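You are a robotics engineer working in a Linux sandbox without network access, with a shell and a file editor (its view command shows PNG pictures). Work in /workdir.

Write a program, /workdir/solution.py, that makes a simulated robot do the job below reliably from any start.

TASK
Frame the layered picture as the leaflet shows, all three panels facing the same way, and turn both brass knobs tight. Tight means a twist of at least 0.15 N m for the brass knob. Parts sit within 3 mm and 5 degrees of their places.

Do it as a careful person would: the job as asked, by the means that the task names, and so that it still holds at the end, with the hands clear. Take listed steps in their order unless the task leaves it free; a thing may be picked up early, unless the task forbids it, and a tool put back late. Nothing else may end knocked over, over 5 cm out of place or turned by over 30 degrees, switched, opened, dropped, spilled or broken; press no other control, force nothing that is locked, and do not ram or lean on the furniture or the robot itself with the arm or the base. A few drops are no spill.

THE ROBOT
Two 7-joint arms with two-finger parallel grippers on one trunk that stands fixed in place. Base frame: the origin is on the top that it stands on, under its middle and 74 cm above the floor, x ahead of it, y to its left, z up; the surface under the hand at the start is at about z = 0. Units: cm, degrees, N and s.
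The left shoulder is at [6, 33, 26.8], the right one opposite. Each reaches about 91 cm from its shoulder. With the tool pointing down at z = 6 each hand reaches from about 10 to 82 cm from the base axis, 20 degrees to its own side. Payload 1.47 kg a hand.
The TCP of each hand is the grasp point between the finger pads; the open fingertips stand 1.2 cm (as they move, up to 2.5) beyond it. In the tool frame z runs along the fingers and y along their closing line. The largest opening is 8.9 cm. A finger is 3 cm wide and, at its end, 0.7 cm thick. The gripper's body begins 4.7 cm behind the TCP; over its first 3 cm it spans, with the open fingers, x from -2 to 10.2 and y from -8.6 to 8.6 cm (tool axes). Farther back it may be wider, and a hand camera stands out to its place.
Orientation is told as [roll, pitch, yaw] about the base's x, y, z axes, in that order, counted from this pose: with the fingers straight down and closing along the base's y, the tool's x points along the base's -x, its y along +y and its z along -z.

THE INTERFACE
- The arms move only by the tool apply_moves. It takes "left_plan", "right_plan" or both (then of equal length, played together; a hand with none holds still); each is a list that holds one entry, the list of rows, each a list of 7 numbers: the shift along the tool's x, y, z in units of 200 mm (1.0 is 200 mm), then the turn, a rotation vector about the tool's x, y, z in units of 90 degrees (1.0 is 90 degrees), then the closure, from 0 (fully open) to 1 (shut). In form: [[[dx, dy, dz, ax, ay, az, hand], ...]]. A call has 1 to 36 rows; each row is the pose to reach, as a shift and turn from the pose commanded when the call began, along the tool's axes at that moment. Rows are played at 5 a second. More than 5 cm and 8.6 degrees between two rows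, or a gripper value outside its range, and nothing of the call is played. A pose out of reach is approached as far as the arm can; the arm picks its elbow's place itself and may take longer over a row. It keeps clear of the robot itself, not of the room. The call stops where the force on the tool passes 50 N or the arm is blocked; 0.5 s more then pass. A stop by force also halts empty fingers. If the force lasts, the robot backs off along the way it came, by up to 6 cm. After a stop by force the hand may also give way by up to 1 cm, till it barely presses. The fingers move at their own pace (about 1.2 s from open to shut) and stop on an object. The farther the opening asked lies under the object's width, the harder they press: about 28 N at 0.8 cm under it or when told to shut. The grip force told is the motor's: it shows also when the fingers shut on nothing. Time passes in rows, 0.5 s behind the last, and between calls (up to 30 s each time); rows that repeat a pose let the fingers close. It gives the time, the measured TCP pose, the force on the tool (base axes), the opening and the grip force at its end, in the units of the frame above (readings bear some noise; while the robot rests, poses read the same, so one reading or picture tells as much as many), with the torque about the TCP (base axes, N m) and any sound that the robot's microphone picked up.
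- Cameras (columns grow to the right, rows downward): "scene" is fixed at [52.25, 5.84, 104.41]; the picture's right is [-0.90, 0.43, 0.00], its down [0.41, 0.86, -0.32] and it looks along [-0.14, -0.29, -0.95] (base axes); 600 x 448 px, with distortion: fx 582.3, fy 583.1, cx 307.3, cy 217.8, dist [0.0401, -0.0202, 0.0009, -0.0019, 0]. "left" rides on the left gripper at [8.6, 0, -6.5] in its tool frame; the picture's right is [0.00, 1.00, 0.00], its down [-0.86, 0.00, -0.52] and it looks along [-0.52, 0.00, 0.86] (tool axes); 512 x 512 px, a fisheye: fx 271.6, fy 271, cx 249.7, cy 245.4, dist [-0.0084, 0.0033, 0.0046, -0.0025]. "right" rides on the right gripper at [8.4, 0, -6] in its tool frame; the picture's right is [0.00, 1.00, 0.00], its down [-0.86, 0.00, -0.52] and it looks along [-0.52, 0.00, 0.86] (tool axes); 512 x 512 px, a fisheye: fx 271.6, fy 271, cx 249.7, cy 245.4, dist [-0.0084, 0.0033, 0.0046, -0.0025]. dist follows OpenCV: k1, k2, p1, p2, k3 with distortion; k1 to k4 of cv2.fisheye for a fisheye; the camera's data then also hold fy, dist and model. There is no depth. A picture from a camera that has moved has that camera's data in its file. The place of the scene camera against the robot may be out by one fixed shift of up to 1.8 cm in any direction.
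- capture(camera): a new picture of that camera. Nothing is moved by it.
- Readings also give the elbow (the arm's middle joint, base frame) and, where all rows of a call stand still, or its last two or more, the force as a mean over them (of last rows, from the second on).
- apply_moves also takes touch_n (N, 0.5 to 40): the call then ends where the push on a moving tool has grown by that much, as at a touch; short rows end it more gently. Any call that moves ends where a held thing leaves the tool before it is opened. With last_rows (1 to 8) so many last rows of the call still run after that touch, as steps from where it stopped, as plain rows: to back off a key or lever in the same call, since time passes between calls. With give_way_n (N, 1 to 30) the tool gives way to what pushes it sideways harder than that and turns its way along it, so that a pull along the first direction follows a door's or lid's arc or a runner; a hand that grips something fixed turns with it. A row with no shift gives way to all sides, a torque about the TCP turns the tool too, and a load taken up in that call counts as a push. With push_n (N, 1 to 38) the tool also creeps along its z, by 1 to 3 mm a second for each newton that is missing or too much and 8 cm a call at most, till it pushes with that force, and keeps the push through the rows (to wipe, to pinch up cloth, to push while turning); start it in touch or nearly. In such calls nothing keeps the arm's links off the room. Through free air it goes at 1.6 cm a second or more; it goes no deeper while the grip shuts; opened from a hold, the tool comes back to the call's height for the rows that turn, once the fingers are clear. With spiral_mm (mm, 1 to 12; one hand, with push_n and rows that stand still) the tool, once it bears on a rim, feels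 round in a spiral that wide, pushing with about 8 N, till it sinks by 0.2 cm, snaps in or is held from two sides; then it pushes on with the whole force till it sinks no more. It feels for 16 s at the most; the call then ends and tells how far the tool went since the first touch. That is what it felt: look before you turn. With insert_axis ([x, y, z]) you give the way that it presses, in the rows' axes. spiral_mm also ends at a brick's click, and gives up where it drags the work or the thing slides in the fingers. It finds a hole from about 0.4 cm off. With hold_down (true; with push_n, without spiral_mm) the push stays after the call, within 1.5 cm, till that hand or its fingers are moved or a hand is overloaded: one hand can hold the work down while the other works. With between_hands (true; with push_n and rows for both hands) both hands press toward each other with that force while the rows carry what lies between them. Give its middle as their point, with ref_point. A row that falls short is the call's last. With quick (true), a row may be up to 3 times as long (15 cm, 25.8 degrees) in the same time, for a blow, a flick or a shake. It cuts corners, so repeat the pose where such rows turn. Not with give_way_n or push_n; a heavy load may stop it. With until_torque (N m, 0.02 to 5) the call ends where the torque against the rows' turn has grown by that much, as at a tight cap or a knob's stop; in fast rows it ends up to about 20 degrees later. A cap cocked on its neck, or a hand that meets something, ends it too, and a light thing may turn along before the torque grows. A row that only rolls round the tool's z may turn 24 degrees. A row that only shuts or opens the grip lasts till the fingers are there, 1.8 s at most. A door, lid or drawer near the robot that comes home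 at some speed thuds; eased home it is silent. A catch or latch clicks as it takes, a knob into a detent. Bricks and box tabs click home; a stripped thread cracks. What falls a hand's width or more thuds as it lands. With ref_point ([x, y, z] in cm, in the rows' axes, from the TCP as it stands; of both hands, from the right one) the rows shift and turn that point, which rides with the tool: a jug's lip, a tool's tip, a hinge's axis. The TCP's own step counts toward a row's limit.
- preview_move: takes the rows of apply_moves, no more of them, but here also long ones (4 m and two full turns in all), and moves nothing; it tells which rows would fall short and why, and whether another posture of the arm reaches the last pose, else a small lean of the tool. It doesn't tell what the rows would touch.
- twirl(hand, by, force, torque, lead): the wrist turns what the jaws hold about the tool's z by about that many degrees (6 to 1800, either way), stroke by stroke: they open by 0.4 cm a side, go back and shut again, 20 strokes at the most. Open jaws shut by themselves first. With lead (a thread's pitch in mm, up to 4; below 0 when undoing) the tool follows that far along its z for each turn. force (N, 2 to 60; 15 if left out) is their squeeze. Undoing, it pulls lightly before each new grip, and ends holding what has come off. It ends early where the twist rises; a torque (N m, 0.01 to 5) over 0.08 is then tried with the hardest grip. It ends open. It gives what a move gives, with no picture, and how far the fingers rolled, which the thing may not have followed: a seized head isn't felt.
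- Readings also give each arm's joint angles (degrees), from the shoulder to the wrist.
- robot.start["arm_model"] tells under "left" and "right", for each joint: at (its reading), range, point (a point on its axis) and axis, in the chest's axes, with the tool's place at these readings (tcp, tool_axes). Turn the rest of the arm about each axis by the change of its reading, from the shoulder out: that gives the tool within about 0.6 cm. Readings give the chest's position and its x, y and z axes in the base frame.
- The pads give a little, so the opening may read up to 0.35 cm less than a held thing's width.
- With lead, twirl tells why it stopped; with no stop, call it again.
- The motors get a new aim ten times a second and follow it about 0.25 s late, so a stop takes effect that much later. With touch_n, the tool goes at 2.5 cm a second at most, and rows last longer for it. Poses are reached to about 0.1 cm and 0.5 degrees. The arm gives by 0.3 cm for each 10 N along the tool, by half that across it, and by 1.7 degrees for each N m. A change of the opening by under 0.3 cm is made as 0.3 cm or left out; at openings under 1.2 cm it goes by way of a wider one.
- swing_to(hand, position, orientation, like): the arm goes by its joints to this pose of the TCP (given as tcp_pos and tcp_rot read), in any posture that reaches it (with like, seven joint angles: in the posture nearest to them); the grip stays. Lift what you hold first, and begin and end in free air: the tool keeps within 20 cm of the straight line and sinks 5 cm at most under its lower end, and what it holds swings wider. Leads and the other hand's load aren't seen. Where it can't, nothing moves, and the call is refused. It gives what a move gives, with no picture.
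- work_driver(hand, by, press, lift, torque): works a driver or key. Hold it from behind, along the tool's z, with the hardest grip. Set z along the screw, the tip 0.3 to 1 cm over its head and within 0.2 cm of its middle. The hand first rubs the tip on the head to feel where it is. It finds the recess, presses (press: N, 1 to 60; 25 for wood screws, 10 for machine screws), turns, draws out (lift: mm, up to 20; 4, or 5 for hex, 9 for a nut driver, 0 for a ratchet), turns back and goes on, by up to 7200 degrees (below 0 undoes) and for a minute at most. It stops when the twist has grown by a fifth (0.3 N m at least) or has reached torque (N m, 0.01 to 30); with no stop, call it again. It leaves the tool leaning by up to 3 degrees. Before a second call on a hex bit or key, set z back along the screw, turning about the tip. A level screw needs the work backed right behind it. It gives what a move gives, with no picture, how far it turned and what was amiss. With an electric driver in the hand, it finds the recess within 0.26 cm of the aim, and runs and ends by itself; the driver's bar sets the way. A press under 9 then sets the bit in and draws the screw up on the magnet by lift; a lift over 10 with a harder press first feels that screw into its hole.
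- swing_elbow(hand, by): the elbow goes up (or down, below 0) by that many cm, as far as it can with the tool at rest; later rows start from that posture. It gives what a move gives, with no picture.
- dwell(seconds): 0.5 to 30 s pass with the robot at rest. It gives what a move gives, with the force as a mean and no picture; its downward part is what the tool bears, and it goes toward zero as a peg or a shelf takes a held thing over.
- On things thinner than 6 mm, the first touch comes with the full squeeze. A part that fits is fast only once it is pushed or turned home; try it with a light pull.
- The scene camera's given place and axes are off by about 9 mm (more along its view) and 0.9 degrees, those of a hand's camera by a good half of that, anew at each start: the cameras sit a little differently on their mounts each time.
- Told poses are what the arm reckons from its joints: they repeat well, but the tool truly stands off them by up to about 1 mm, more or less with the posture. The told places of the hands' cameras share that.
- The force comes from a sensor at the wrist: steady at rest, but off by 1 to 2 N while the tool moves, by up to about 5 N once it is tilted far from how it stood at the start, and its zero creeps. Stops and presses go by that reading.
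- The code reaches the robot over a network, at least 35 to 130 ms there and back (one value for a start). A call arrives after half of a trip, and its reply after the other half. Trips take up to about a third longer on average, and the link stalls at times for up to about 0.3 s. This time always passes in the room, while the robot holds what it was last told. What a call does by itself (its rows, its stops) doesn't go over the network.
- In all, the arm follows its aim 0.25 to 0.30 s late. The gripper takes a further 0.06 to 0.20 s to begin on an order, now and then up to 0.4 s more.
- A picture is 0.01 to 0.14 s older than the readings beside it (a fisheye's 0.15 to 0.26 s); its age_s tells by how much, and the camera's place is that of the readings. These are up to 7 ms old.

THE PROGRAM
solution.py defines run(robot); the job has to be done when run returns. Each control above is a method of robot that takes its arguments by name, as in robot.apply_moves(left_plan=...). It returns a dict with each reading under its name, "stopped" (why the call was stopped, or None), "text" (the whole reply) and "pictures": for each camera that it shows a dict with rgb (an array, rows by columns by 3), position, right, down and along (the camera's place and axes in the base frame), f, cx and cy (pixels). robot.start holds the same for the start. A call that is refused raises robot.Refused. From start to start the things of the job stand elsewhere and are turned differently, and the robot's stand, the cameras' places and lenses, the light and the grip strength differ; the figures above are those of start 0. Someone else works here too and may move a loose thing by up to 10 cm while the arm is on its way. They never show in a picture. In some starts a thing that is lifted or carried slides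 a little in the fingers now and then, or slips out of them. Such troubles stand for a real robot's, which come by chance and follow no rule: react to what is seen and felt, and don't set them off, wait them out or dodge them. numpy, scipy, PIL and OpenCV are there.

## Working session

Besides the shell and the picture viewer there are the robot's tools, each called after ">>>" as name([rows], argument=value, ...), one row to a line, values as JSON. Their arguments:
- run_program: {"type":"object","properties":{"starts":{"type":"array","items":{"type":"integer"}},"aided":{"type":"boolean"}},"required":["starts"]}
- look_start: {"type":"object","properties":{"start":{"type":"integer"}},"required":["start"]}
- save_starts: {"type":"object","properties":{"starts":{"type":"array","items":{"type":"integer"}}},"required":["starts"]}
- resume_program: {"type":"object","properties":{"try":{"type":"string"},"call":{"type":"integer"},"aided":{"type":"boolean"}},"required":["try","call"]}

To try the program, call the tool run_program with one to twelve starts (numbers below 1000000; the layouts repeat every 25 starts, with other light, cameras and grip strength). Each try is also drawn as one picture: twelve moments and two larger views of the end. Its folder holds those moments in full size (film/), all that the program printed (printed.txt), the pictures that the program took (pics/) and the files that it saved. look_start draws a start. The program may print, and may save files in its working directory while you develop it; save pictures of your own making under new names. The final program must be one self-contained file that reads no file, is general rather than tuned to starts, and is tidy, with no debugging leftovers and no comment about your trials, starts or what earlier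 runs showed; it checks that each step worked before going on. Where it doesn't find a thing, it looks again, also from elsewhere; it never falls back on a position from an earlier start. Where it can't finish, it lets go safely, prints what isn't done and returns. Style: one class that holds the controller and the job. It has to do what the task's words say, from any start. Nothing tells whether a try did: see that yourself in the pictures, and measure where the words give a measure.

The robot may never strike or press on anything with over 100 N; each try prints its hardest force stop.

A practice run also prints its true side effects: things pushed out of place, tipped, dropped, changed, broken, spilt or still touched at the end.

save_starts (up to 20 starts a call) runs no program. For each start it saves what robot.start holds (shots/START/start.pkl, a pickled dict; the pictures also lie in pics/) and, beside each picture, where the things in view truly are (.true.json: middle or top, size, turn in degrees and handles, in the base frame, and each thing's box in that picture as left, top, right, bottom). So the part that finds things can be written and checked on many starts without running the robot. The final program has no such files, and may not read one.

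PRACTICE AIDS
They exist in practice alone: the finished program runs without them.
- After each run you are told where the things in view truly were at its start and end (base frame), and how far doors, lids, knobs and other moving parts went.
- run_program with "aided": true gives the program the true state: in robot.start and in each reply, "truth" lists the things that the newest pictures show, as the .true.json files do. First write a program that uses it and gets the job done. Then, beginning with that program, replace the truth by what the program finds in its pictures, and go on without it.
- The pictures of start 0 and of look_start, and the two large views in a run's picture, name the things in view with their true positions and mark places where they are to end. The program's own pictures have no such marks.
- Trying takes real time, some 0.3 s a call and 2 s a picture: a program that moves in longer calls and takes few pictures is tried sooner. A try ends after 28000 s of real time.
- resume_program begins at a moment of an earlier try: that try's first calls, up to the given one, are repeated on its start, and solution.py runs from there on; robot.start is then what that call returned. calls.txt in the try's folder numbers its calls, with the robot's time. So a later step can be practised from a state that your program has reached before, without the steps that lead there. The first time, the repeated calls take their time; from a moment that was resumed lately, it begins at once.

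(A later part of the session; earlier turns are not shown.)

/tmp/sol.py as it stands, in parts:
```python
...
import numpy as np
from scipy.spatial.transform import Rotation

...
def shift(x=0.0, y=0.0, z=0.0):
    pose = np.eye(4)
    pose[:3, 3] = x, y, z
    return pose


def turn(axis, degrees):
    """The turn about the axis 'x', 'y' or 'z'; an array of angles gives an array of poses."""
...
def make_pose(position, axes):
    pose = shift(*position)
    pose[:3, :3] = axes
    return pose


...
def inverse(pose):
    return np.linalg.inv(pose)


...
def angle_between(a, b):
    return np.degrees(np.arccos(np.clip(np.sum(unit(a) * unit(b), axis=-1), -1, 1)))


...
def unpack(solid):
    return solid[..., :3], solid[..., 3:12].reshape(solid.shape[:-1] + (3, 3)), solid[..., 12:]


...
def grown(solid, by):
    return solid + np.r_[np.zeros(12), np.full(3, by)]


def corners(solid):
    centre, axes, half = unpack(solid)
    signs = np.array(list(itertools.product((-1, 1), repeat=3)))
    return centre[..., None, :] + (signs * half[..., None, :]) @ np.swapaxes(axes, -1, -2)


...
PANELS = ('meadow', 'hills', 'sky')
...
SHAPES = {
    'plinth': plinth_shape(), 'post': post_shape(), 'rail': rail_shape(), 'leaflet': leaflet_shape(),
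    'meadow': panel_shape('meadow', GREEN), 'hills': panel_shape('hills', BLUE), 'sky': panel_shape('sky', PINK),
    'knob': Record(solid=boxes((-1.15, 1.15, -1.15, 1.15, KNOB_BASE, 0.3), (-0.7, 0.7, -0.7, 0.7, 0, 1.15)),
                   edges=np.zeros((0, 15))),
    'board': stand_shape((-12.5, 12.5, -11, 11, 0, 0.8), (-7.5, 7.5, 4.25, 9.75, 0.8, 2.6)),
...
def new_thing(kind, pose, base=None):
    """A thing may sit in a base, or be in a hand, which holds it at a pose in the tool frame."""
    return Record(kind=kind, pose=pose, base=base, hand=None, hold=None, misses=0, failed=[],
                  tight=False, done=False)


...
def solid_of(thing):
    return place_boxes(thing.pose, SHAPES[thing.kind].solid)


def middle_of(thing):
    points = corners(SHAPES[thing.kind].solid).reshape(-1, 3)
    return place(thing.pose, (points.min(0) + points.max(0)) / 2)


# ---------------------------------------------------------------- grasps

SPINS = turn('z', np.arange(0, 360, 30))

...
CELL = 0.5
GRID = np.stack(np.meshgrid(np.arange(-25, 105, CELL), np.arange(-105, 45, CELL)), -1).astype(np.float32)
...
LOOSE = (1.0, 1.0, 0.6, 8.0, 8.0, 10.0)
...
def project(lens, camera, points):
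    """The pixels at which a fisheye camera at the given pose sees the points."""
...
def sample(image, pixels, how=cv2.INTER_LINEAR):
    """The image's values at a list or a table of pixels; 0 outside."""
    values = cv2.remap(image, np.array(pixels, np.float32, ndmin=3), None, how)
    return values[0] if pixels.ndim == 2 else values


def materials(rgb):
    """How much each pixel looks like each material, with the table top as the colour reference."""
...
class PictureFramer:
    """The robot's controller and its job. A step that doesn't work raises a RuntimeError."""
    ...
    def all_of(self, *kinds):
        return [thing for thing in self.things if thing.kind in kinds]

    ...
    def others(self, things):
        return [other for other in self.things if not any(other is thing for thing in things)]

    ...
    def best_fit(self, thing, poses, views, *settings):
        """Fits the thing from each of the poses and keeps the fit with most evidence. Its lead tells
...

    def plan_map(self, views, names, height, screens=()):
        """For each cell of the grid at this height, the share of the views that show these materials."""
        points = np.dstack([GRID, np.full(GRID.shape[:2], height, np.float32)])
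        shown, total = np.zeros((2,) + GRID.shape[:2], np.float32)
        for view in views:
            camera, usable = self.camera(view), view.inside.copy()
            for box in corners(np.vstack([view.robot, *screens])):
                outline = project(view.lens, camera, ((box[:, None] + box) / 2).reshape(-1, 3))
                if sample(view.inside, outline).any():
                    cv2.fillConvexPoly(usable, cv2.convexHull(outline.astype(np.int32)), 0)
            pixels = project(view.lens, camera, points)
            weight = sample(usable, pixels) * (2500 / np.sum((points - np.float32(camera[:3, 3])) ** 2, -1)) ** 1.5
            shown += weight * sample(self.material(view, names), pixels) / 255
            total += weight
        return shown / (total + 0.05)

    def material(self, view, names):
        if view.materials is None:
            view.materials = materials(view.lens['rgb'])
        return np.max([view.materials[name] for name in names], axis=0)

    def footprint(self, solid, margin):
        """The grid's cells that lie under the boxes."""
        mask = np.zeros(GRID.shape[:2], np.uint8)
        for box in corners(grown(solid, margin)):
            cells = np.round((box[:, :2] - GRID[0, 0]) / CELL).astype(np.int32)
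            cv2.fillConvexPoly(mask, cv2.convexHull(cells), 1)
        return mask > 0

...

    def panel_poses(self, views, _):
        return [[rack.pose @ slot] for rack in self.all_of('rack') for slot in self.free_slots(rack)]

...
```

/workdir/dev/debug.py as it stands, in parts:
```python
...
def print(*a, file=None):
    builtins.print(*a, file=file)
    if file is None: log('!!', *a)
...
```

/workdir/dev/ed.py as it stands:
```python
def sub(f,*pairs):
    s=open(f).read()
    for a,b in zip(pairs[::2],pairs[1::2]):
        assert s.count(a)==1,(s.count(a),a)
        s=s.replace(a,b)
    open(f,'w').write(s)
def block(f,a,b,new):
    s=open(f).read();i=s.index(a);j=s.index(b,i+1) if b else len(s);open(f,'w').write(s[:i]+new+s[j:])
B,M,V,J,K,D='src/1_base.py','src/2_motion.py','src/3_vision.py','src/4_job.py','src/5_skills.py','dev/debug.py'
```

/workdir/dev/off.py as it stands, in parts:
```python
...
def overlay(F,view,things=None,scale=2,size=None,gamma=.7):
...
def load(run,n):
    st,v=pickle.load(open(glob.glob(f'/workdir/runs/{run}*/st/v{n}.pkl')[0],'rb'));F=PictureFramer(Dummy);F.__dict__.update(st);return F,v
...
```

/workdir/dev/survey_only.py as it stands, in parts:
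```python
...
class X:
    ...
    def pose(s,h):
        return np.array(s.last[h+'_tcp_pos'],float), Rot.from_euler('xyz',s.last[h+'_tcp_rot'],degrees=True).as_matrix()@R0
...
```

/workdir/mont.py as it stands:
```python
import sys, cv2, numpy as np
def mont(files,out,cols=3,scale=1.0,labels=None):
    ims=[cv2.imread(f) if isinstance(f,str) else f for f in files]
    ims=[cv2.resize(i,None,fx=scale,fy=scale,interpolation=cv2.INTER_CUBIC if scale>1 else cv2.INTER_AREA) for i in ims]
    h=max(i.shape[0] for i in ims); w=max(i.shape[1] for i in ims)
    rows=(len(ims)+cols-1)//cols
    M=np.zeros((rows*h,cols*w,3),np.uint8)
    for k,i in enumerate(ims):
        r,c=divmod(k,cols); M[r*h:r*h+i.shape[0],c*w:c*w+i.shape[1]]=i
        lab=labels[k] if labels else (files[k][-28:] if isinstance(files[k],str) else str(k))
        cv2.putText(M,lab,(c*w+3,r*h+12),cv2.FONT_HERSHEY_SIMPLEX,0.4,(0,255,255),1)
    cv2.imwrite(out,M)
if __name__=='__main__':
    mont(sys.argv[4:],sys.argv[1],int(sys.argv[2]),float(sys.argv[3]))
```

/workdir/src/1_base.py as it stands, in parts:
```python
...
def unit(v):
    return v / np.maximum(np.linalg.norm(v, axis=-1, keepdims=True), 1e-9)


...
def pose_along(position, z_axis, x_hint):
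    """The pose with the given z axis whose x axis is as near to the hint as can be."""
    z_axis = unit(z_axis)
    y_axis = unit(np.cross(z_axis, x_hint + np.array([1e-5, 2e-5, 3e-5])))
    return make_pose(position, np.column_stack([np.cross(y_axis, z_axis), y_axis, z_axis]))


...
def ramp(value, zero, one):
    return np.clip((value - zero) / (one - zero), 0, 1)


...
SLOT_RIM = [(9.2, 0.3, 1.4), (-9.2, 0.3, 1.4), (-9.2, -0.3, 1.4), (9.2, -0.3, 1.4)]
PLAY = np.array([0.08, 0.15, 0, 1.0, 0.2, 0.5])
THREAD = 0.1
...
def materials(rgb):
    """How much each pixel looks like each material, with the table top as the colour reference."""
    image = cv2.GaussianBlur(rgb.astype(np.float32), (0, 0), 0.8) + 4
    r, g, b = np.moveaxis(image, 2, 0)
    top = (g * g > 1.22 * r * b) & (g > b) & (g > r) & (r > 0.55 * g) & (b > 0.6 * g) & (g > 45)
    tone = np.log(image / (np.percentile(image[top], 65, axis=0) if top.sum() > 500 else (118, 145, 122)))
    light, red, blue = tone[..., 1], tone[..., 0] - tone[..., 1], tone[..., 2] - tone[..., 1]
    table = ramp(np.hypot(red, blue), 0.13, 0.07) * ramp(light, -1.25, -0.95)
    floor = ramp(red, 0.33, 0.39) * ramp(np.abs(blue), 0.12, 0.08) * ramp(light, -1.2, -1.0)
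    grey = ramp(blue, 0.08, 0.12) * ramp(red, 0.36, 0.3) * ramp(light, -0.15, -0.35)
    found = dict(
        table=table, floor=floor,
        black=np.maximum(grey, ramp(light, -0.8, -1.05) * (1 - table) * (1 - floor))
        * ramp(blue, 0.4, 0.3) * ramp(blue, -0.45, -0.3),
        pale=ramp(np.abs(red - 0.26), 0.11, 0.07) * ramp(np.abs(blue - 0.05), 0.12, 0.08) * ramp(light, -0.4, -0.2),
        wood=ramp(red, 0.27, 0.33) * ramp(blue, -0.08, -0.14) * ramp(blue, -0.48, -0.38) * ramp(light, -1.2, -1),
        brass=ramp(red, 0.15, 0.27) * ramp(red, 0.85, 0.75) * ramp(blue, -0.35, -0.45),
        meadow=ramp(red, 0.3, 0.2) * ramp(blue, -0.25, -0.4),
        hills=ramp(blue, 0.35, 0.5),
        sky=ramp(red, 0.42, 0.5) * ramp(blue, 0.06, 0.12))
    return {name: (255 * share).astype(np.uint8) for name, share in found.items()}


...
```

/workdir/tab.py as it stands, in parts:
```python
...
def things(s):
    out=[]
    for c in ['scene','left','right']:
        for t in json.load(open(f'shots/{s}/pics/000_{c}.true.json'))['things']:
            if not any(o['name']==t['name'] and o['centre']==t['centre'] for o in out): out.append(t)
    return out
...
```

```bash
cd /workdir && python3 - <<'E'
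exec(open('/workdir/dev/ed.py').read())
block(V,"    def plan_map(","    def material(",'''    def cover(self, view, solid):
        """The pixels of the view that the boxes cover."""
        mask = np.zeros_like(view.inside)
        for box in corners(solid):
            outline = project(view.lens, self.camera(view), ((box[:, None] + box) / 2).reshape(-1, 3))
            if sample(view.inside, outline).any():
                cv2.fillConvexPoly(mask, cv2.convexHull(outline.astype(np.int32)), 1)
        return mask

    def plan_maps(self, views, images, heights, screens=()):
        """For each cell of the grid at each height, the mean of what the views' images show there."""
        shown, total = np.zeros((2, len(heights)) + GRID.shape[:2], np.float32)
        for view, image in zip(views, images):
            camera, usable = self.camera(view), view.inside & ~self.cover(view, np.vstack([view.robot, *screens]))
            for k, height in enumerate(heights):
                points = np.dstack([GRID, np.full(GRID.shape[:2], height, np.float32)])
                pixels = project(view.lens, camera, points)
                weight = sample(usable, pixels) * (2500 / np.sum((points - np.float32(camera[:3, 3])) ** 2, -1)) ** 1.5
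                shown[k] += weight * sample(image, pixels) / 255
                total[k] += weight
        return shown / (total + 0.05)

    def plan_map(self, views, names, height, screens=()):
        """For each cell of the grid at this height, the share of the views that show these materials."""
        return self.plan_maps(views, [self.material(view, names) for view in views], [height], screens)[0]

''')
sub(V,'''    def panel_poses(self, views, _):''','''    def tumbled_poses(self, views, kind):
        """Poses for a part that may have fallen anyhow: a swarm of them gathers where all views show
        its colours, and most of all where no known thing explains these."""
        plain, alike = ('wood', ('rack', 'board', *PANELS)) if kind in PANELS else ('black', ('post', 'rail'))
        known = grown(np.vstack([solid_of(t) for t in self.all_of('leaflet', *alike)]), 0.3)
        images = [np.maximum(self.material(view, [plain]) >> self.cover(view, known), view.materials.get(kind, 0))
                  for view in views]
        volume = np.pad(self.table * self.plan_maps(views, images, CELL * np.arange(50)), 1).T
        solid, chance = SHAPES[kind].solid, np.random.default_rng(0)
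        sizes = solid[:, 12:].prod(1)
        centre, axes, half = unpack(chance.choice(solid, 150, p=sizes / sizes.sum()))
        points = centre + (axes @ (half * chance.uniform(-1, 1, half.shape))[..., None])[..., 0]
        middle, origin = points.mean(0), np.r_[GRID[0, 0], 0] - CELL
        likely = np.float64(uniform_filter(volume, 3)).clip(0).ravel() ** 8
        cells = np.unravel_index(chance.choice(volume.size, (24, 400), p=likely / likely.sum()), volume.shape)
        places, turns = origin + CELL * np.stack(cells, -1), np.eye(3)
        for spread in np.r_[20, np.geomspace(3, 0.15, 24)]:
            turns = turns @ Rotation.from_rotvec(chance.normal(0, spread / 8, (places.size // 3, 3))).as_matrix().reshape(24, -1, 3, 3)
            cells = np.round(((points - middle) @ np.swapaxes(turns, -1, -2) + places[:, :, None] - origin) / CELL)
            scores = volume.ravel()[np.ravel_multi_index(np.moveaxis(cells.astype(int), -1, 0), volume.shape, 'clip')].mean(2)
            best = np.arange(24), scores.argmax(1)
            poses = [make_pose(*pair) @ shift(*-middle) for pair in zip(places[best], turns[best])]
            places, turns = chance.normal(places[best][:, None], spread / 2, (24, 150, 3)), turns[best][:, None]
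        self.dbg = scores[best], poses
        return [poses[k] @ flips(kind) for k in np.argsort(-scores[best])[:6]]

    def panel_poses(self, views, _):''')
sub(B,"from scipy.spatial","from scipy.ndimage import uniform_filter\nfrom scipy.spatial","""

# ---------------------------------------------------------------- grasps""",'''

def flips(kind):
    """The half turns of a shape about its middle, and no turn."""
    middle = shift(*middle_of(new_thing(kind, np.eye(4))))
    return middle @ np.array([np.eye(4)] + [turn(axis, 180) for axis in 'xyz']) @ inverse(middle)


# ---------------------------------------------------------------- grasps''')
E
cat > dev/tt.py <<'E'
exec(open('/workdir/dev/off.py').read())
ims=[];labs=[]
for f in sorted(glob.glob(f'/workdir/runs/{sys.argv[1]}*/st/d_*.pkl')):
    st,t,V,T=pickle.load(open(f,'rb'));F=PictureFramer(Dummy);F.__dict__.update(st);F.things=F.others([t]);V=V[:int(sys.argv[2])]
    u=[u for u in T if t.kind in u['name']][0];t0=time.time()
    G=F.tumbled_poses(V,t.kind);t1=time.time()
    F.things.append(t);t.pose=G[0][0];e0=middle_of(t)-u['centre']
    fits=[F.best_fit(t,g,V,(12,8,5,3,2,1.5),LOOSE) for g in G];b=max(fits,key=lambda f:f.evidence/(f.seen+20));t.pose=b.pose
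    print(f.split('start')[1][:3],t.kind,np.sort(F.dbg[0])[[-1,-6,-12]],e0,'->',middle_of(t)-u['centre'],round(angle_between(t.pose[:3,2],Z)),u['tilt'],np.array([f.match for f in fits]),round(t1-t0),round(time.time()-t1))
    ims.append(overlay(F,V[0],[t],1.5,(380,300)));labs.append(f.split('start')[1][:3]+t.kind)
mont(ims,'/workdir/v/a.png',5,1,labs)
E
python3 dev/tt.py 034 4
```

```text
407 hills [0.95 0.95 0.95] [ 15.35 -20.35  -3.22] -> [ 15.43 -20.34  -3.71] 163 27 [0.02 0.03 0.02 0.03 0.09 0.03] 5 1
407 meadow [0.9  0.83 0.83] [-24.9   46.06  14.95] -> [-24.87  46.07  14.97] 87 90 [0.32 0.18 0.16 0.24 0.24 0.16] 4 1
407 sky [0.63 0.61 0.59] [-66.71  30.2    6.49] -> [-67.06  30.11   6.76] 78 90 [0.31 0.29 0.18 0.16 0.15 0.05] 4 1
503 hills [0.92 0.89 0.88] [ 59.71 -13.54  14.48] -> [ 23.16 -39.18  18.98] 87 111 [0.23 0.22 0.19 0.29 0.23 0.18] 4 1
503 meadow [1.   0.99 0.99] [27.44  0.84 19.97] -> [27.29  3.16 19.59] 87 102 [0.51 0.47 0.31 0.61 0.59 0.52] 4 1
503 sky [0.94 0.93 0.92] [ 39.85 -22.    11.54] -> [ 41.13 -24.03  10.97] 89 0 [0.25 0.4  0.32 0.33 0.32 0.42] 4 1
516 hills [0.96 0.95 0.94] [ 29.07 -30.52   2.61] -> [ 27.07 -30.01   3.31] 107 0 [0.31 0.41 0.4  0.32 0.3  0.36] 5 1
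516 meadow [0.94 0.93 0.93] [ 37.89 -16.27  14.83] -> [ 37.58 -15.96  14.7 ] 120 0 [0.49 0.35 0.49 0.32 0.21 0.34] 4 1
516 sky [0.82 0.81 0.81] [ 54.86 -34.08   9.45] -> [ 58.02 -36.81   9.57] 90 93 [0.33 0.34 0.35 0.37 0.43 0.36] 4 1
517 hills [0.67 0.66 0.61] [-0.13 -1.64  1.05] -> [-0.74 -1.74  1.16] 146 74 [0.11 0.13 0.1  0.11 0.11 0.12] 4 2
517 meadow [0.93 0.92 0.91] [ 40.42 -14.62  14.02] -> [ 62.8  -38.8    7.74] 83 7 [0.19 0.23 0.25 0.21 0.16 0.19] 4 1
521 meadow [0.71 0.69 0.59] [2.71 6.94 5.78] -> [3.19 6.44 4.97] 80 5 [0.11 0.17 0.13 0.14 0.13 0.12] 4 1
522 hills [0.94 0.92 0.89] [ 34.61 -44.55  12.57] -> [ 31.14 -42.73  13.41] 73 0 [0.32 0.38 0.42 0.3  0.3  0.31] 4 1
522 meadow [0.93 0.91 0.9 ] [ 38.36 -13.18  15.19] -> [ 38.78 -21.11  14.9 ] 60 0 [0.3  0.31 0.32 0.26 0.31 0.38] 5 1
522 sky [0.93 0.93 0.91] [ 39.12 -19.87  13.54] -> [ 42.32 -23.86  12.8 ] 88 5 [0.24 0.41 0.29 0.62 0.24 0.61] 4 1
524 hills [1.   1.   0.99] [-1.6   4.49  4.71] -> [-1.73  5.25  4.67] 109 86 [0.15 0.14 0.14 0.12 0.13 0.14] 4 1
524 meadow [0.94 0.94 0.93] [ 0.75 -0.52  5.15] -> [ 0.73 -0.5   5.26] 135 90 [0.15 0.18 0.16 0.21 0.22 0.21] 4 1
```

View /workdir/v/a.png

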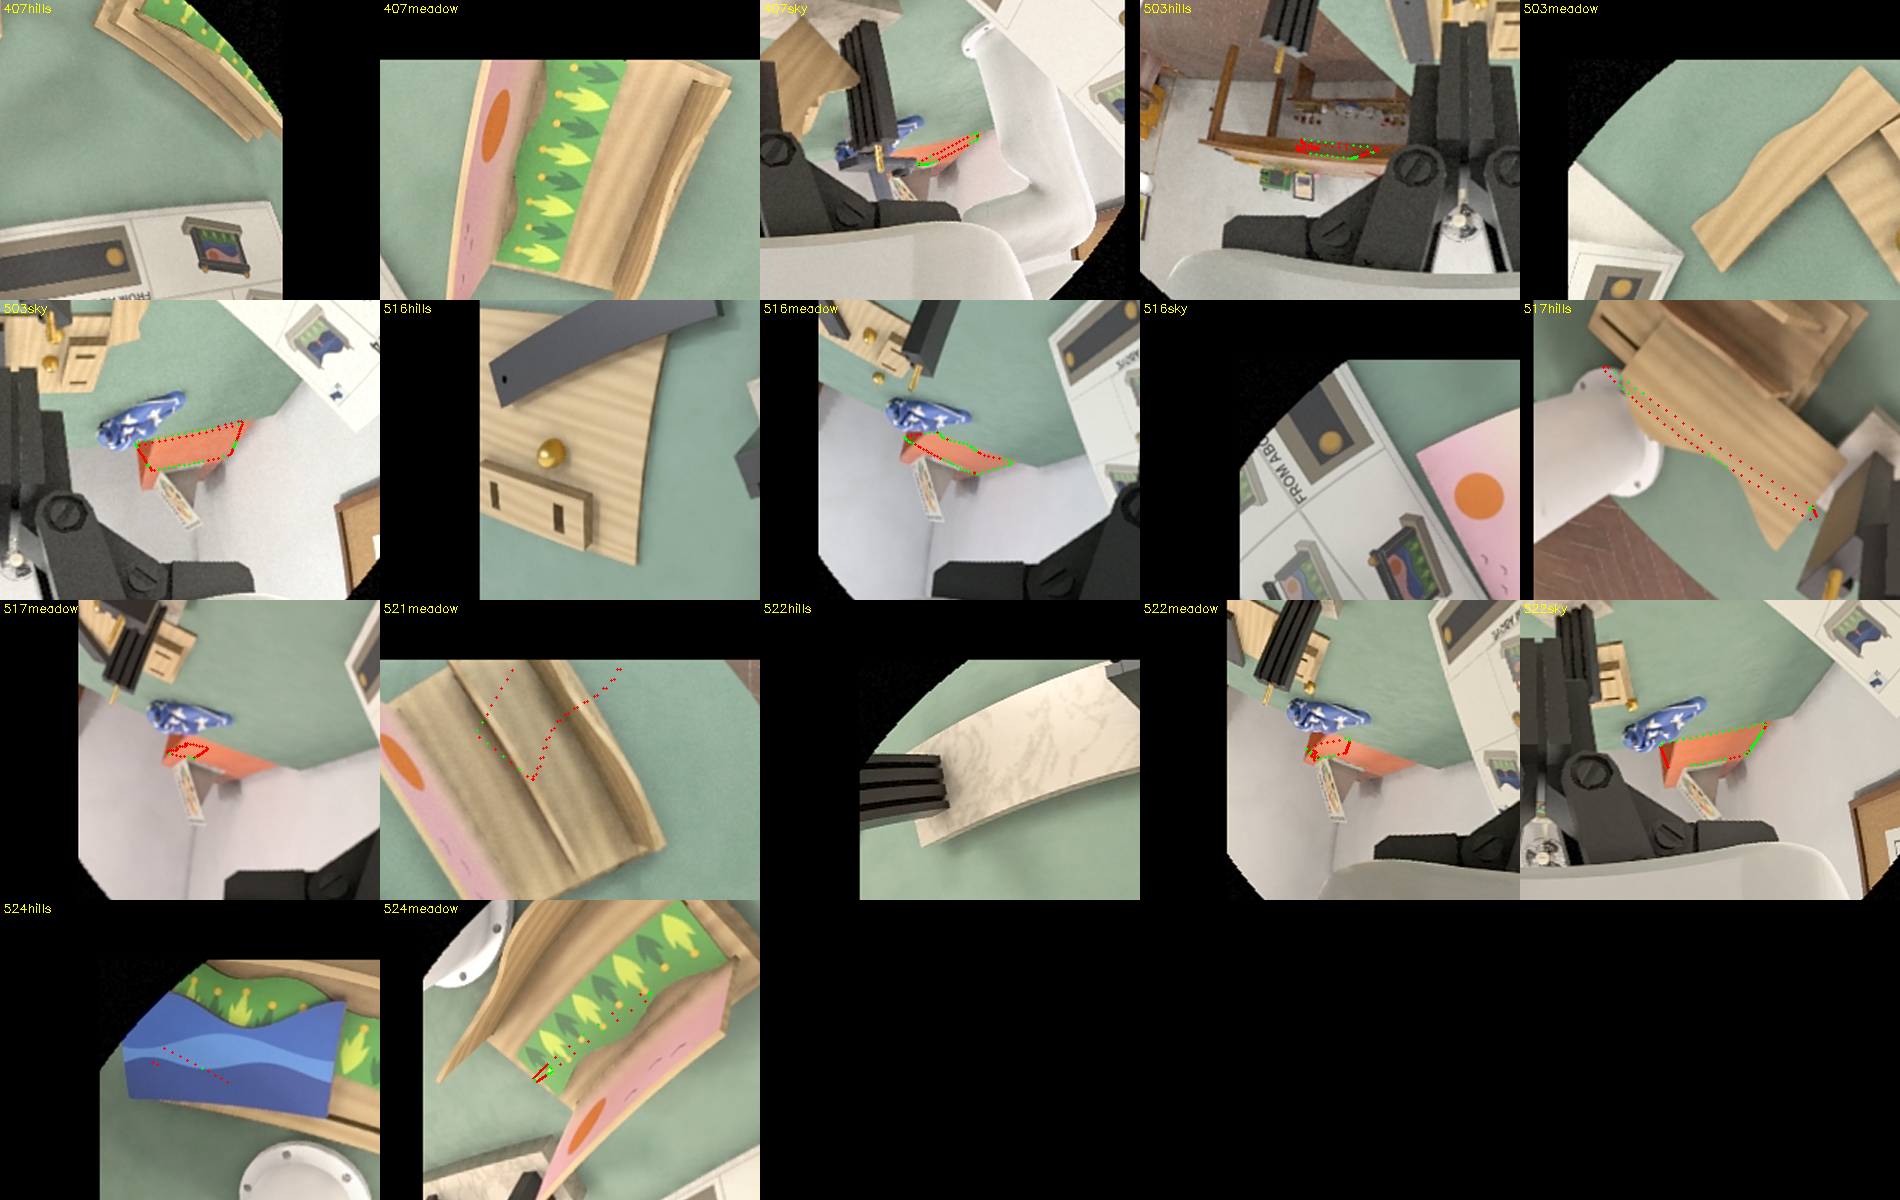

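```bash
cd /workdir && grep -n "def " src/3_vision.py && ls dev && cat > t9.py <<'E'
exec(open('dev/off.py').read())
ims=[]
for f in ['407/st/d_meadow','517/st/d_hills','521/st/d_meadow']:
    st,t,V,T=pickle.load(open(f'runs/034_start{f}.pkl','rb'));F=PictureFramer(Dummy);F.__dict__.update(st)
    print(f,[F.camera(v)[:3,3].round() for v in V])
    for v in V:
        im=v.lens['rgb'][:,:,::-1]//2;im[...,0]+=F.material(v,['wood'])//2;im[...,2]+=F.material(v,[t.kind])//2
        ims.append(im[:400])
mont(ims,'v/a.png',4,.8)
E
python3 t9.py
```

```text
3:    def snap(self, hand):
8:    def make_view(self, hand, picture):
21:    def camera(self, view):
24:    def nearest_views(self, views, point, count):
26:        def cost(view):
34:    def look_round(self, points, distance, ignore=(), hands=HANDS, spin=0.0):
63:    def find_edges(self, thing, view, camera, reach, screens):
113:    def fit(self, thing, views, reaches=(8, 5, 3, 2, 1.5), slack=LOOSE, calibrate=()):
158:    def best_fit(self, thing, poses, views, *settings):
170:    def refresh(self, thing, view):
193:    def cover(self, view, solid):
202:    def plan_maps(self, views, images, heights, screens=()):
215:    def plan_map(self, views, names, height, screens=()):
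219:    def material(self, view, names):
224:    def footprint(self, solid, margin):
232:    def open_map(self, views, names, height, without=()):
242:    def find(self, kind, views):
268:    def leaflet_poses(self, views, _):
278:    def plinth_poses(self, views, _):
282:    def rack_poses(self, views, _):
288:    def board_poses(self, views, _):
293:    def rail_poses(self, views, _):
298:    def post_poses(self, views, _):
308:    def knob_poses(self, views, _):
313:    def tumbled_poses(self, views, kind):
339:    def panel_poses(self, views, _):
342:    def free_slots(self, rack):
347:    def find_table(self, views):
ba.py
debug.py
e1.py
e2.py
e3.py
e4.py
e5.py
e6.py
e7.py
ed.py
meas.py
off.py
sab.py
survey_only.py
sv.py
svall.py
t9.py
tt.py
w1.py
x0.py
407/st/d_meadow [array([ 60., -36.,  33.]), array([ 68., -61.,  28.]), array([ 63., -18.,  22.]), array([ 42., -55.,  22.])]
517/st/d_hills [array([ 34., -24.,  31.]), array([ 16., -10.,  28.]), array([ 21., -52.,  22.]), array([ 44., -28.,  24.])]
521/st/d_meadow [array([ 62., -45.,  34.]), array([ 51., -20.,  22.]), array([ 69., -59.,  28.]), array([ 74., -20.,  22.])]
```

View /workdir/v/a.png

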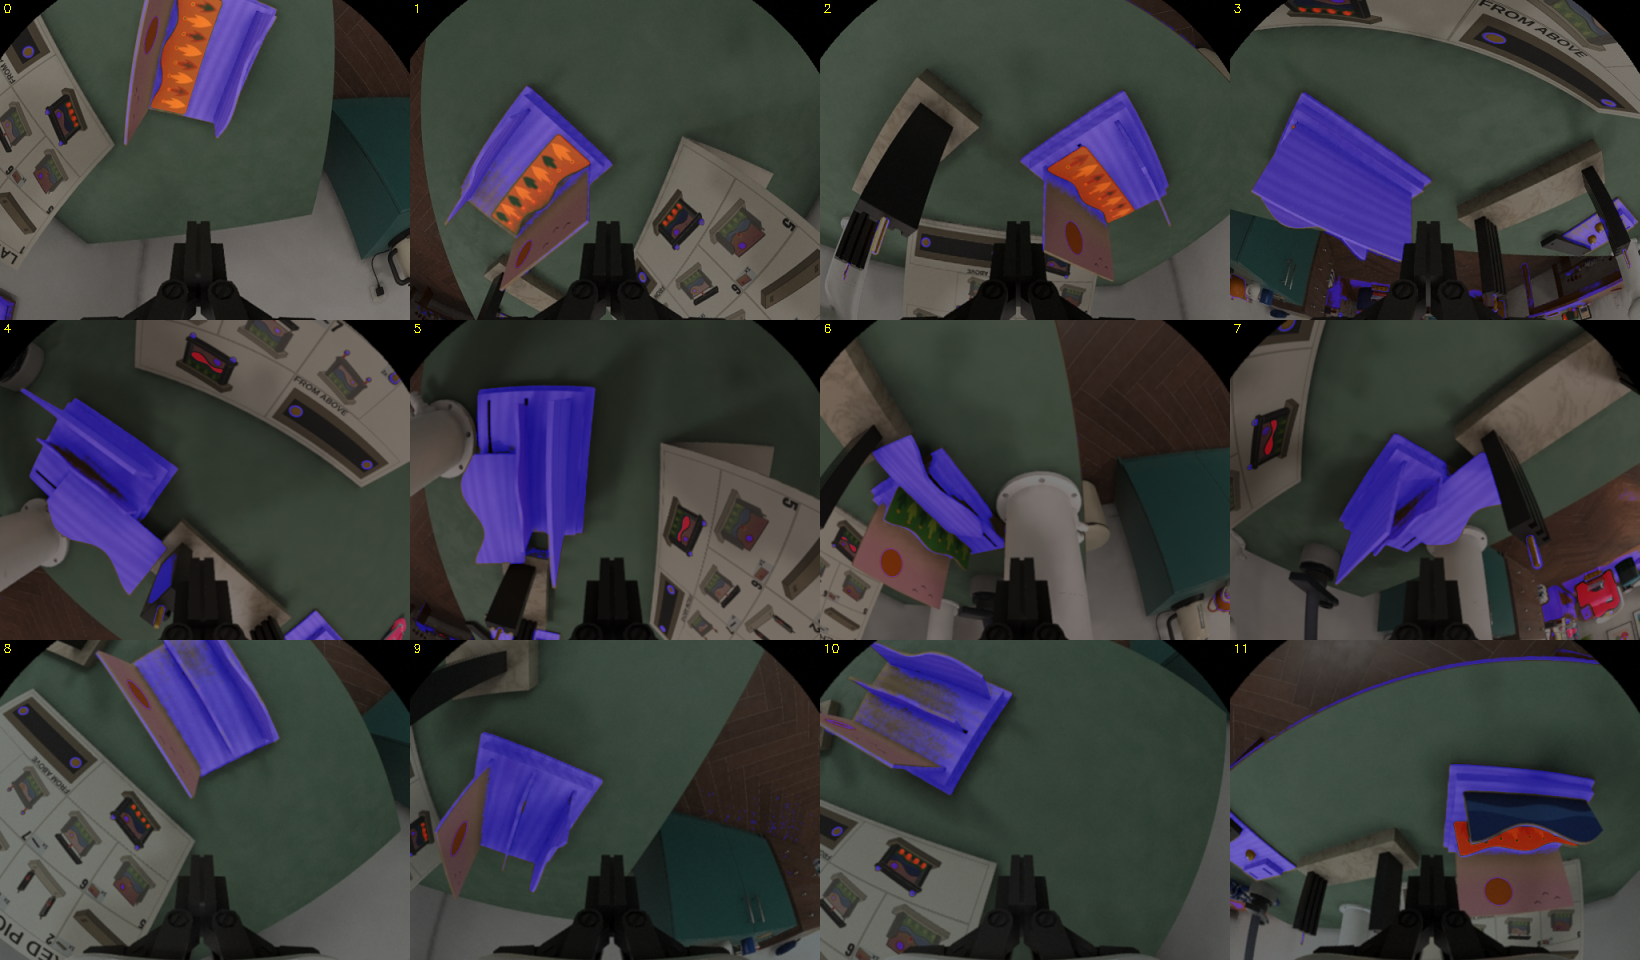

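```bash
cd /workdir && python3 - <<'E'
exec(open('/workdir/dev/ed.py').read())
block(V,"    def plan_maps(","    def material(",'''    def plan_map(self, views, names, height, screens=()):
        """For each cell of the grid at this height, the share of the views that show these materials."""
        points = np.dstack([GRID, np.full(GRID.shape[:2], height, np.float32)])
        shown, total = np.zeros((2,) + GRID.shape[:2], np.float32)
        for view in views:
            camera, usable = self.camera(view), view.inside & ~self.cover(view, np.vstack([view.robot, *screens]))
            pixels = project(view.lens, camera, points)
            weight = sample(usable, pixels) * (2500 / np.sum((points - np.float32(camera[:3, 3])) ** 2, -1)) ** 1.5
            shown += weight * sample(self.material(view, names), pixels) / 255
            total += weight
        return shown / (total + 0.05)

''')
block(V,"    def tumbled_poses(","    def panel_poses(",'''    def clues(self, view, name):
        """How much each pixel speaks for or against a thing of this material that isn't known yet."""
        alike = self.all_of('leaflet', *{'wood': ('rack', 'board', *PANELS), 'black': ('post', 'rail')}.get(name, ()))
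        tall = self.others(self.all_of('rack', 'board', 'plinth'))
        unexplained, open_to_sight = (
            view.inside & ~self.cover(view, np.vstack([view.robot] + [grown(solid_of(t), 0.2) for t in things]))
            for things in (alike, tall))
        share = self.material(view, [name]) / np.float32(255)
        return cv2.GaussianBlur(share * unexplained - (1 - share) * open_to_sight, (0, 0), 2)

    def tumbled_poses(self, views, thing):
        """Poses for a part that may have fallen anyhow. Swarms of poses that rest on the table or on
        something low start round its last one, and close in on those that the clues speak for."""
        solid, chance = SHAPES[thing.kind].solid, np.random.default_rng(len(views))
        middle, size = middle_of(new_thing(thing.kind, np.eye(4))), np.ptp(corners(solid), axis=(0, 1))
        centre, axes, half = unpack(chance.choice(solid, 120, p=unit(solid[:, 12:].prod(1) ** 0.5) ** 2))
        points = np.float32(centre - middle + (axes @ (half * chance.uniform(-1, 1, half.shape))[..., None])[..., 0])
        ground = np.zeros(GRID.shape[:2], np.float32)
        for box in np.vstack([solid_of(other) for other in self.things]):
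            top = np.float32(corners(box)[:, 2].max())
            ground = np.maximum(ground, self.footprint(box[None], -0.3) * top * (top < 4))
        names = (thing.kind, 'wood') if thing.kind in PANELS else ('black', 'black')
        clues = [np.dstack([self.clues(view, name) for name in names]) for view in views]
        poses = np.tile(thing.pose @ shift(*middle), (32, 1, 1, 1))
        for spread in np.geomspace(np.linspace(3, 16, 32), 0.15, 24):
            steps = chance.normal(0, spread[:, None, None], (32, 200, 5)) * np.linspace(0, 1, 200)[:, None] ** 0.5
            poses = np.repeat(poses, 200, 1).reshape(-1, 4, 4).astype(np.float32)
            turns, places = poses[:, :3, :3], poses[:, :3, 3]
            turns[:] = Rotation.from_rotvec(steps.reshape(-1, 5)[:, 2:] / 8).as_matrix() @ turns
            places[:, :2] += steps.reshape(-1, 5)[:, :2]
            cloud = points @ np.swapaxes(turns, 1, 2)
            below = sample(ground, (cloud[..., :2] + places[:, None, :2] - GRID[0, 0]) / CELL)
            places[:, 2] = np.max(below - 1.06 * cloud[..., 2], 1)
            scores = 0
            for view, clue in zip(views, clues):
                sight = ((self.camera(view)[:3, 3] - places)[:, None] @ turns)[:, 0]
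                front, back = sample(clue, project(view.lens, self.camera(view), cloud + places[:, None])).mean(1).T
                area = np.abs(sight) @ (size.prod() / size) / np.linalg.norm(sight, axis=1) ** 3
                scores += area * np.where(sight[:, 1] < 0, front, back)
            best = scores.reshape(32, -1).argmax(1) + 200 * np.arange(32)
            poses, scores = poses[best, None], scores[best]
        self.dbg = scores, poses
        return [pose_along(pose[:3, 3], pose[:3, 2].astype(float), pose[:3, 0]) @ FLIPS @ shift(*-middle)
                for pose in poses[np.argsort(-scores)[:8], 0]]

''')
block(B,"\n\ndef flips(","\n\n# ---------------------------------------------------------------- grasps","")
sub(B,"PLAY = np","FLIPS = np.array([np.eye(4)] + [turn(axis, 180) for axis in 'xyz'])\nPLAY = np",
"        wood=ramp(red, 0.27, 0.33) * ramp(blue, -0.08, -0.14) * ramp(blue, -0.48, -0.38) * ramp(light, -1.2, -1),",
"        wood=ramp(np.abs(red - 0.5), 0.23, 0.17) * ramp(blue, -0.08, -0.14) * ramp(blue, -0.48, -0.38)\n        * ramp(light, -1.2, -1),")
sub('dev/tt.py',"F.tumbled_poses(V,t.kind)","F.tumbled_poses(V,t)","overlay(F,V[0],[t],1.5,(380,300))","overlay(F,V[1],[t],1.2,(300,240))","mont(ims,'/workdir/v/a.png',5","mont(ims,'/workdir/v/a.png',6")
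E
sed -n '/^def middle_of/,/^SPINS/p' src/1_base.py; python3 dev/tt.py 034 4
```

```text
def middle_of(thing):
    points = corners(SHAPES[thing.kind].solid).reshape(-1, 3)
    return place(thing.pose, (points.min(0) + points.max(0)) / 2)


# ---------------------------------------------------------------- grasps

SPINS = turn('z', np.arange(0, 360, 30))
407 hills [0.13 0.12 0.12] [-4.75 -0.29 -5.11] -> [ 3.36 -0.25 -3.19] 135 27 [0.1  0.17 0.17 0.15 0.15 0.11 0.12 0.11] 12 2
407 meadow [0.17 0.17 0.17] [0.33 0.19 0.08] -> [ 0.35  0.04 -0.27] 90 90 [0.48 0.48 0.43 0.43 0.43 0.43 0.42 0.44] 10 2
407 sky [0.17 0.16 0.12] [-8.56 12.92  9.3 ] -> [-8.7  12.94  9.29] 107 90 [0.17 0.14 0.15 0.16 0.16 0.16 0.14 0.14] 12 2
503 hills [0.17 0.17 0.16] [ 0.08  0.18 -0.02] -> [ 0.07 -0.09 -0.03] 111 111 [0.66 0.66 0.68 0.67 0.71 0.7  0.67 0.2 ] 10 2
503 meadow [0.23 0.23 0.23] [-0.03 -0.15 -0.  ] -> [-0.04 -0.02  0.2 ] 106 102 [0.6  0.6  0.61 0.6  0.6  0.61 0.61 0.6 ] 11 2
503 sky [0.1  0.09 0.09] [-6.78  4.85  3.16] -> [-3.34  2.1   2.39] 150 0 [0.16 0.16 0.13 0.18 0.19 0.19 0.19 0.2 ] 11 3
516 hills [0.13 0.13 0.13] [-0.34 -0.58  0.21] -> [ 0.04 -0.11  0.07] 0 0 [0.69 0.7  0.7  0.7  0.7  0.7  0.7  0.7 ] 11 2
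516 meadow [0. 0. 0.] [3.87 3.77 4.48] -> [22.57 21.2   5.79] 100 0 [0.27 0.   0.05 0.   0.   0.33 0.   0.  ] 10 1
516 sky [0.2  0.2  0.14] [5.33 7.05 2.18] -> [5.44 7.49 2.24] 122 93 [0.1  0.1  0.09 0.05 0.05 0.04 0.04 0.05] 11 2
517 hills [0.15 0.15 0.15] [ 0.14 -0.13  0.1 ] -> [-0.   -0.22  0.3 ] 71 74 [0.42 0.42 0.42 0.43 0.42 0.42 0.42 0.42] 11 2
517 meadow [0. 0. 0.] [ 0.08 -0.07  1.26] -> [-0.    0.02 -0.03] 7 7 [0.65 0.5  0.   0.   0.   0.14 0.   0.  ] 11 1
521 meadow [0.04 0.04 0.04] [3.36 3.18 2.42] -> [3.46 3.68 2.81] 155 5 [0.18 0.18 0.19 0.24 0.25 0.25 0.25 0.25] 12 2
522 hills [0.05 0.05 0.05] [-0.87 -0.28  0.33] -> [-0.72 -0.59  0.07] 160 0 [0.24 0.23 0.23 0.24 0.23 0.24 0.24 0.24] 11 2
522 meadow [0. 0. 0.] [-0.07  0.3   1.31] -> [ 0.03 -0.02 -0.18] 0 0 [0.76 0.75 0.76 0.   0.   0.   0.   0.  ] 12 1
522 sky [0.07 0.06 0.06] [-2.3  -2.71  0.04] -> [ 0.28 -0.17  2.3 ] 173 5 [0.14 0.2  0.2  0.2  0.2  0.2  0.19 0.2 ] 10 2
524 hills [0.3 0.3 0.3] [-0.14 -0.06  0.16] -> [ 0.01 -0.05 -0.01] 86 86 [0.48 0.47 0.47 0.47 0.47 0.47 0.47 0.47] 12 2
524 meadow [0.22 0.22 0.22] [-0.13  0.04  0.38] -> [-0.23 -0.15  0.04] 91 90 [0.42 0.42 0.43 0.43 0.42 0.43 0.42 0.43] 13 2
```

View /workdir/v/a.png

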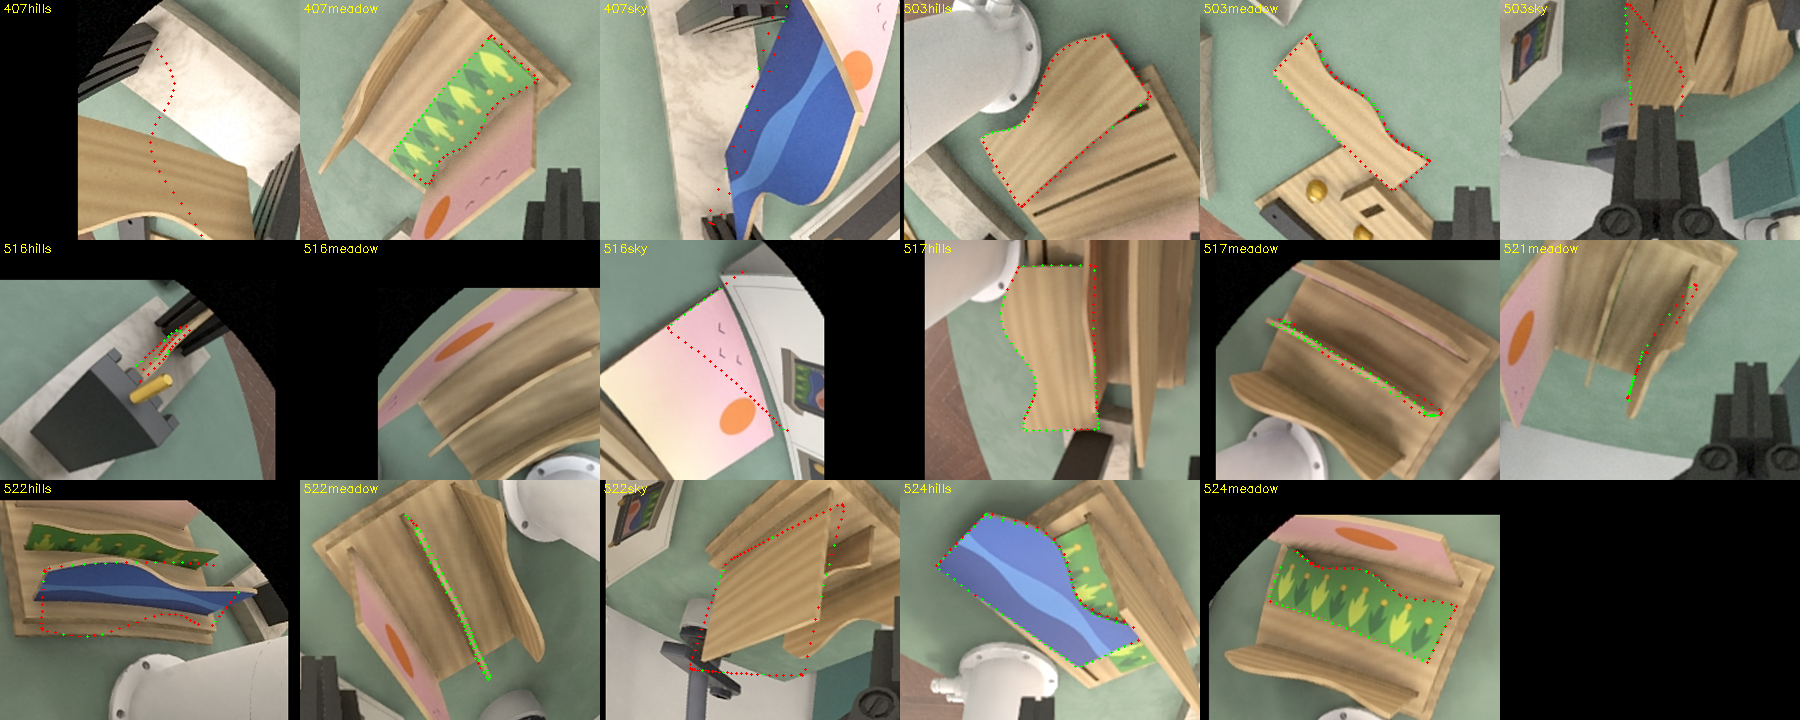

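```bash
cd /workdir && ls && wc -l src/* dev/* && cat build.sh lg.sh && cat dev/ed.py
```

```text
build.sh
dev
lg.sh
mont.py
pics
runs
shots
show.py
solution.py
src
start0
t.py
t2.py
t3.py
t4.py
t5.py
t6.py
t7.py
t8.py
t9.py
tab.py
tk.py
tp.py
v
   704 src/1_base.py
   335 src/2_motion.py
   375 src/3_vision.py
   168 src/4_job.py
   317 src/5_skills.py
    35 dev/ba.py
    93 dev/debug.py
    17 dev/e1.py
    20 dev/e2.py
    19 dev/e3.py
    19 dev/e4.py
    11 dev/e5.py
    23 dev/e6.py
    12 dev/e7.py
     9 dev/ed.py
   112 dev/meas.py
    30 dev/off.py
    37 dev/sab.py
   108 dev/survey_only.py
    24 dev/sv.py
    11 dev/svall.py
     7 dev/t9.py
    11 dev/tt.py
    13 dev/w1.py
    88 dev/x0.py
  2598 total
#!/bin/bash
# build.sh final | dev [try call] [experiment file]
cd /workdir; cat src/[1-9]*.py > solution.py
if [ "$1" != final ]; then cat dev/debug.py >> solution.py; fi
if [ -n "$2" ]; then sed -i "s/^RESUME = None/RESUME = ('$2', $3)/" solution.py; fi
if [ -n "$4" ]; then cat $4 >> solution.py; fi
python3 -c "import solution" && rm -rf __pycache__
#!/bin/bash
# lg.sh run [all|mid]: short log
for d in /workdir/runs/$1*; do echo "== $(basename $d)"; if [ "$2" = all ]; then cat $d/log.txt; elif [ "$2" = mid ]; then grep -vE "swing . +p|apply . +p|^ +torque|^ +held|^ +\[" $d/log.txt; else grep -vE " swing | apply |REFUSED|^ +held|^ +\[| twirl |^ +torque" $d/log.txt; fi | grep -v '^  File\|^     *[~^]' | sed -E 's/ +/ /g; s/\[ /[/g; s/ \]/]/g; s/stopped in row/row/; s/ \((right|left) hand\)//; s/-?0\.( |\])/0\1/g; s/([ [-])0\./\1./g; s/ True//; s/refresh/ref/' | cut -c1-230; done
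def sub(f,*pairs):
    s=open(f).read()
    for a,b in zip(pairs[::2],pairs[1::2]):
        assert s.count(a)==1,(s.count(a),a)
        s=s.replace(a,b)
    open(f,'w').write(s)
def block(f,a,b,new):
    s=open(f).read();i=s.index(a);j=s.index(b,i+1) if b else len(s);open(f,'w').write(s[:i]+new+s[j:])
B,M,V,J,K,D='src/1_base.py','src/2_motion.py','src/3_vision.py','src/4_job.py','src/5_skills.py','dev/debug.py'
```

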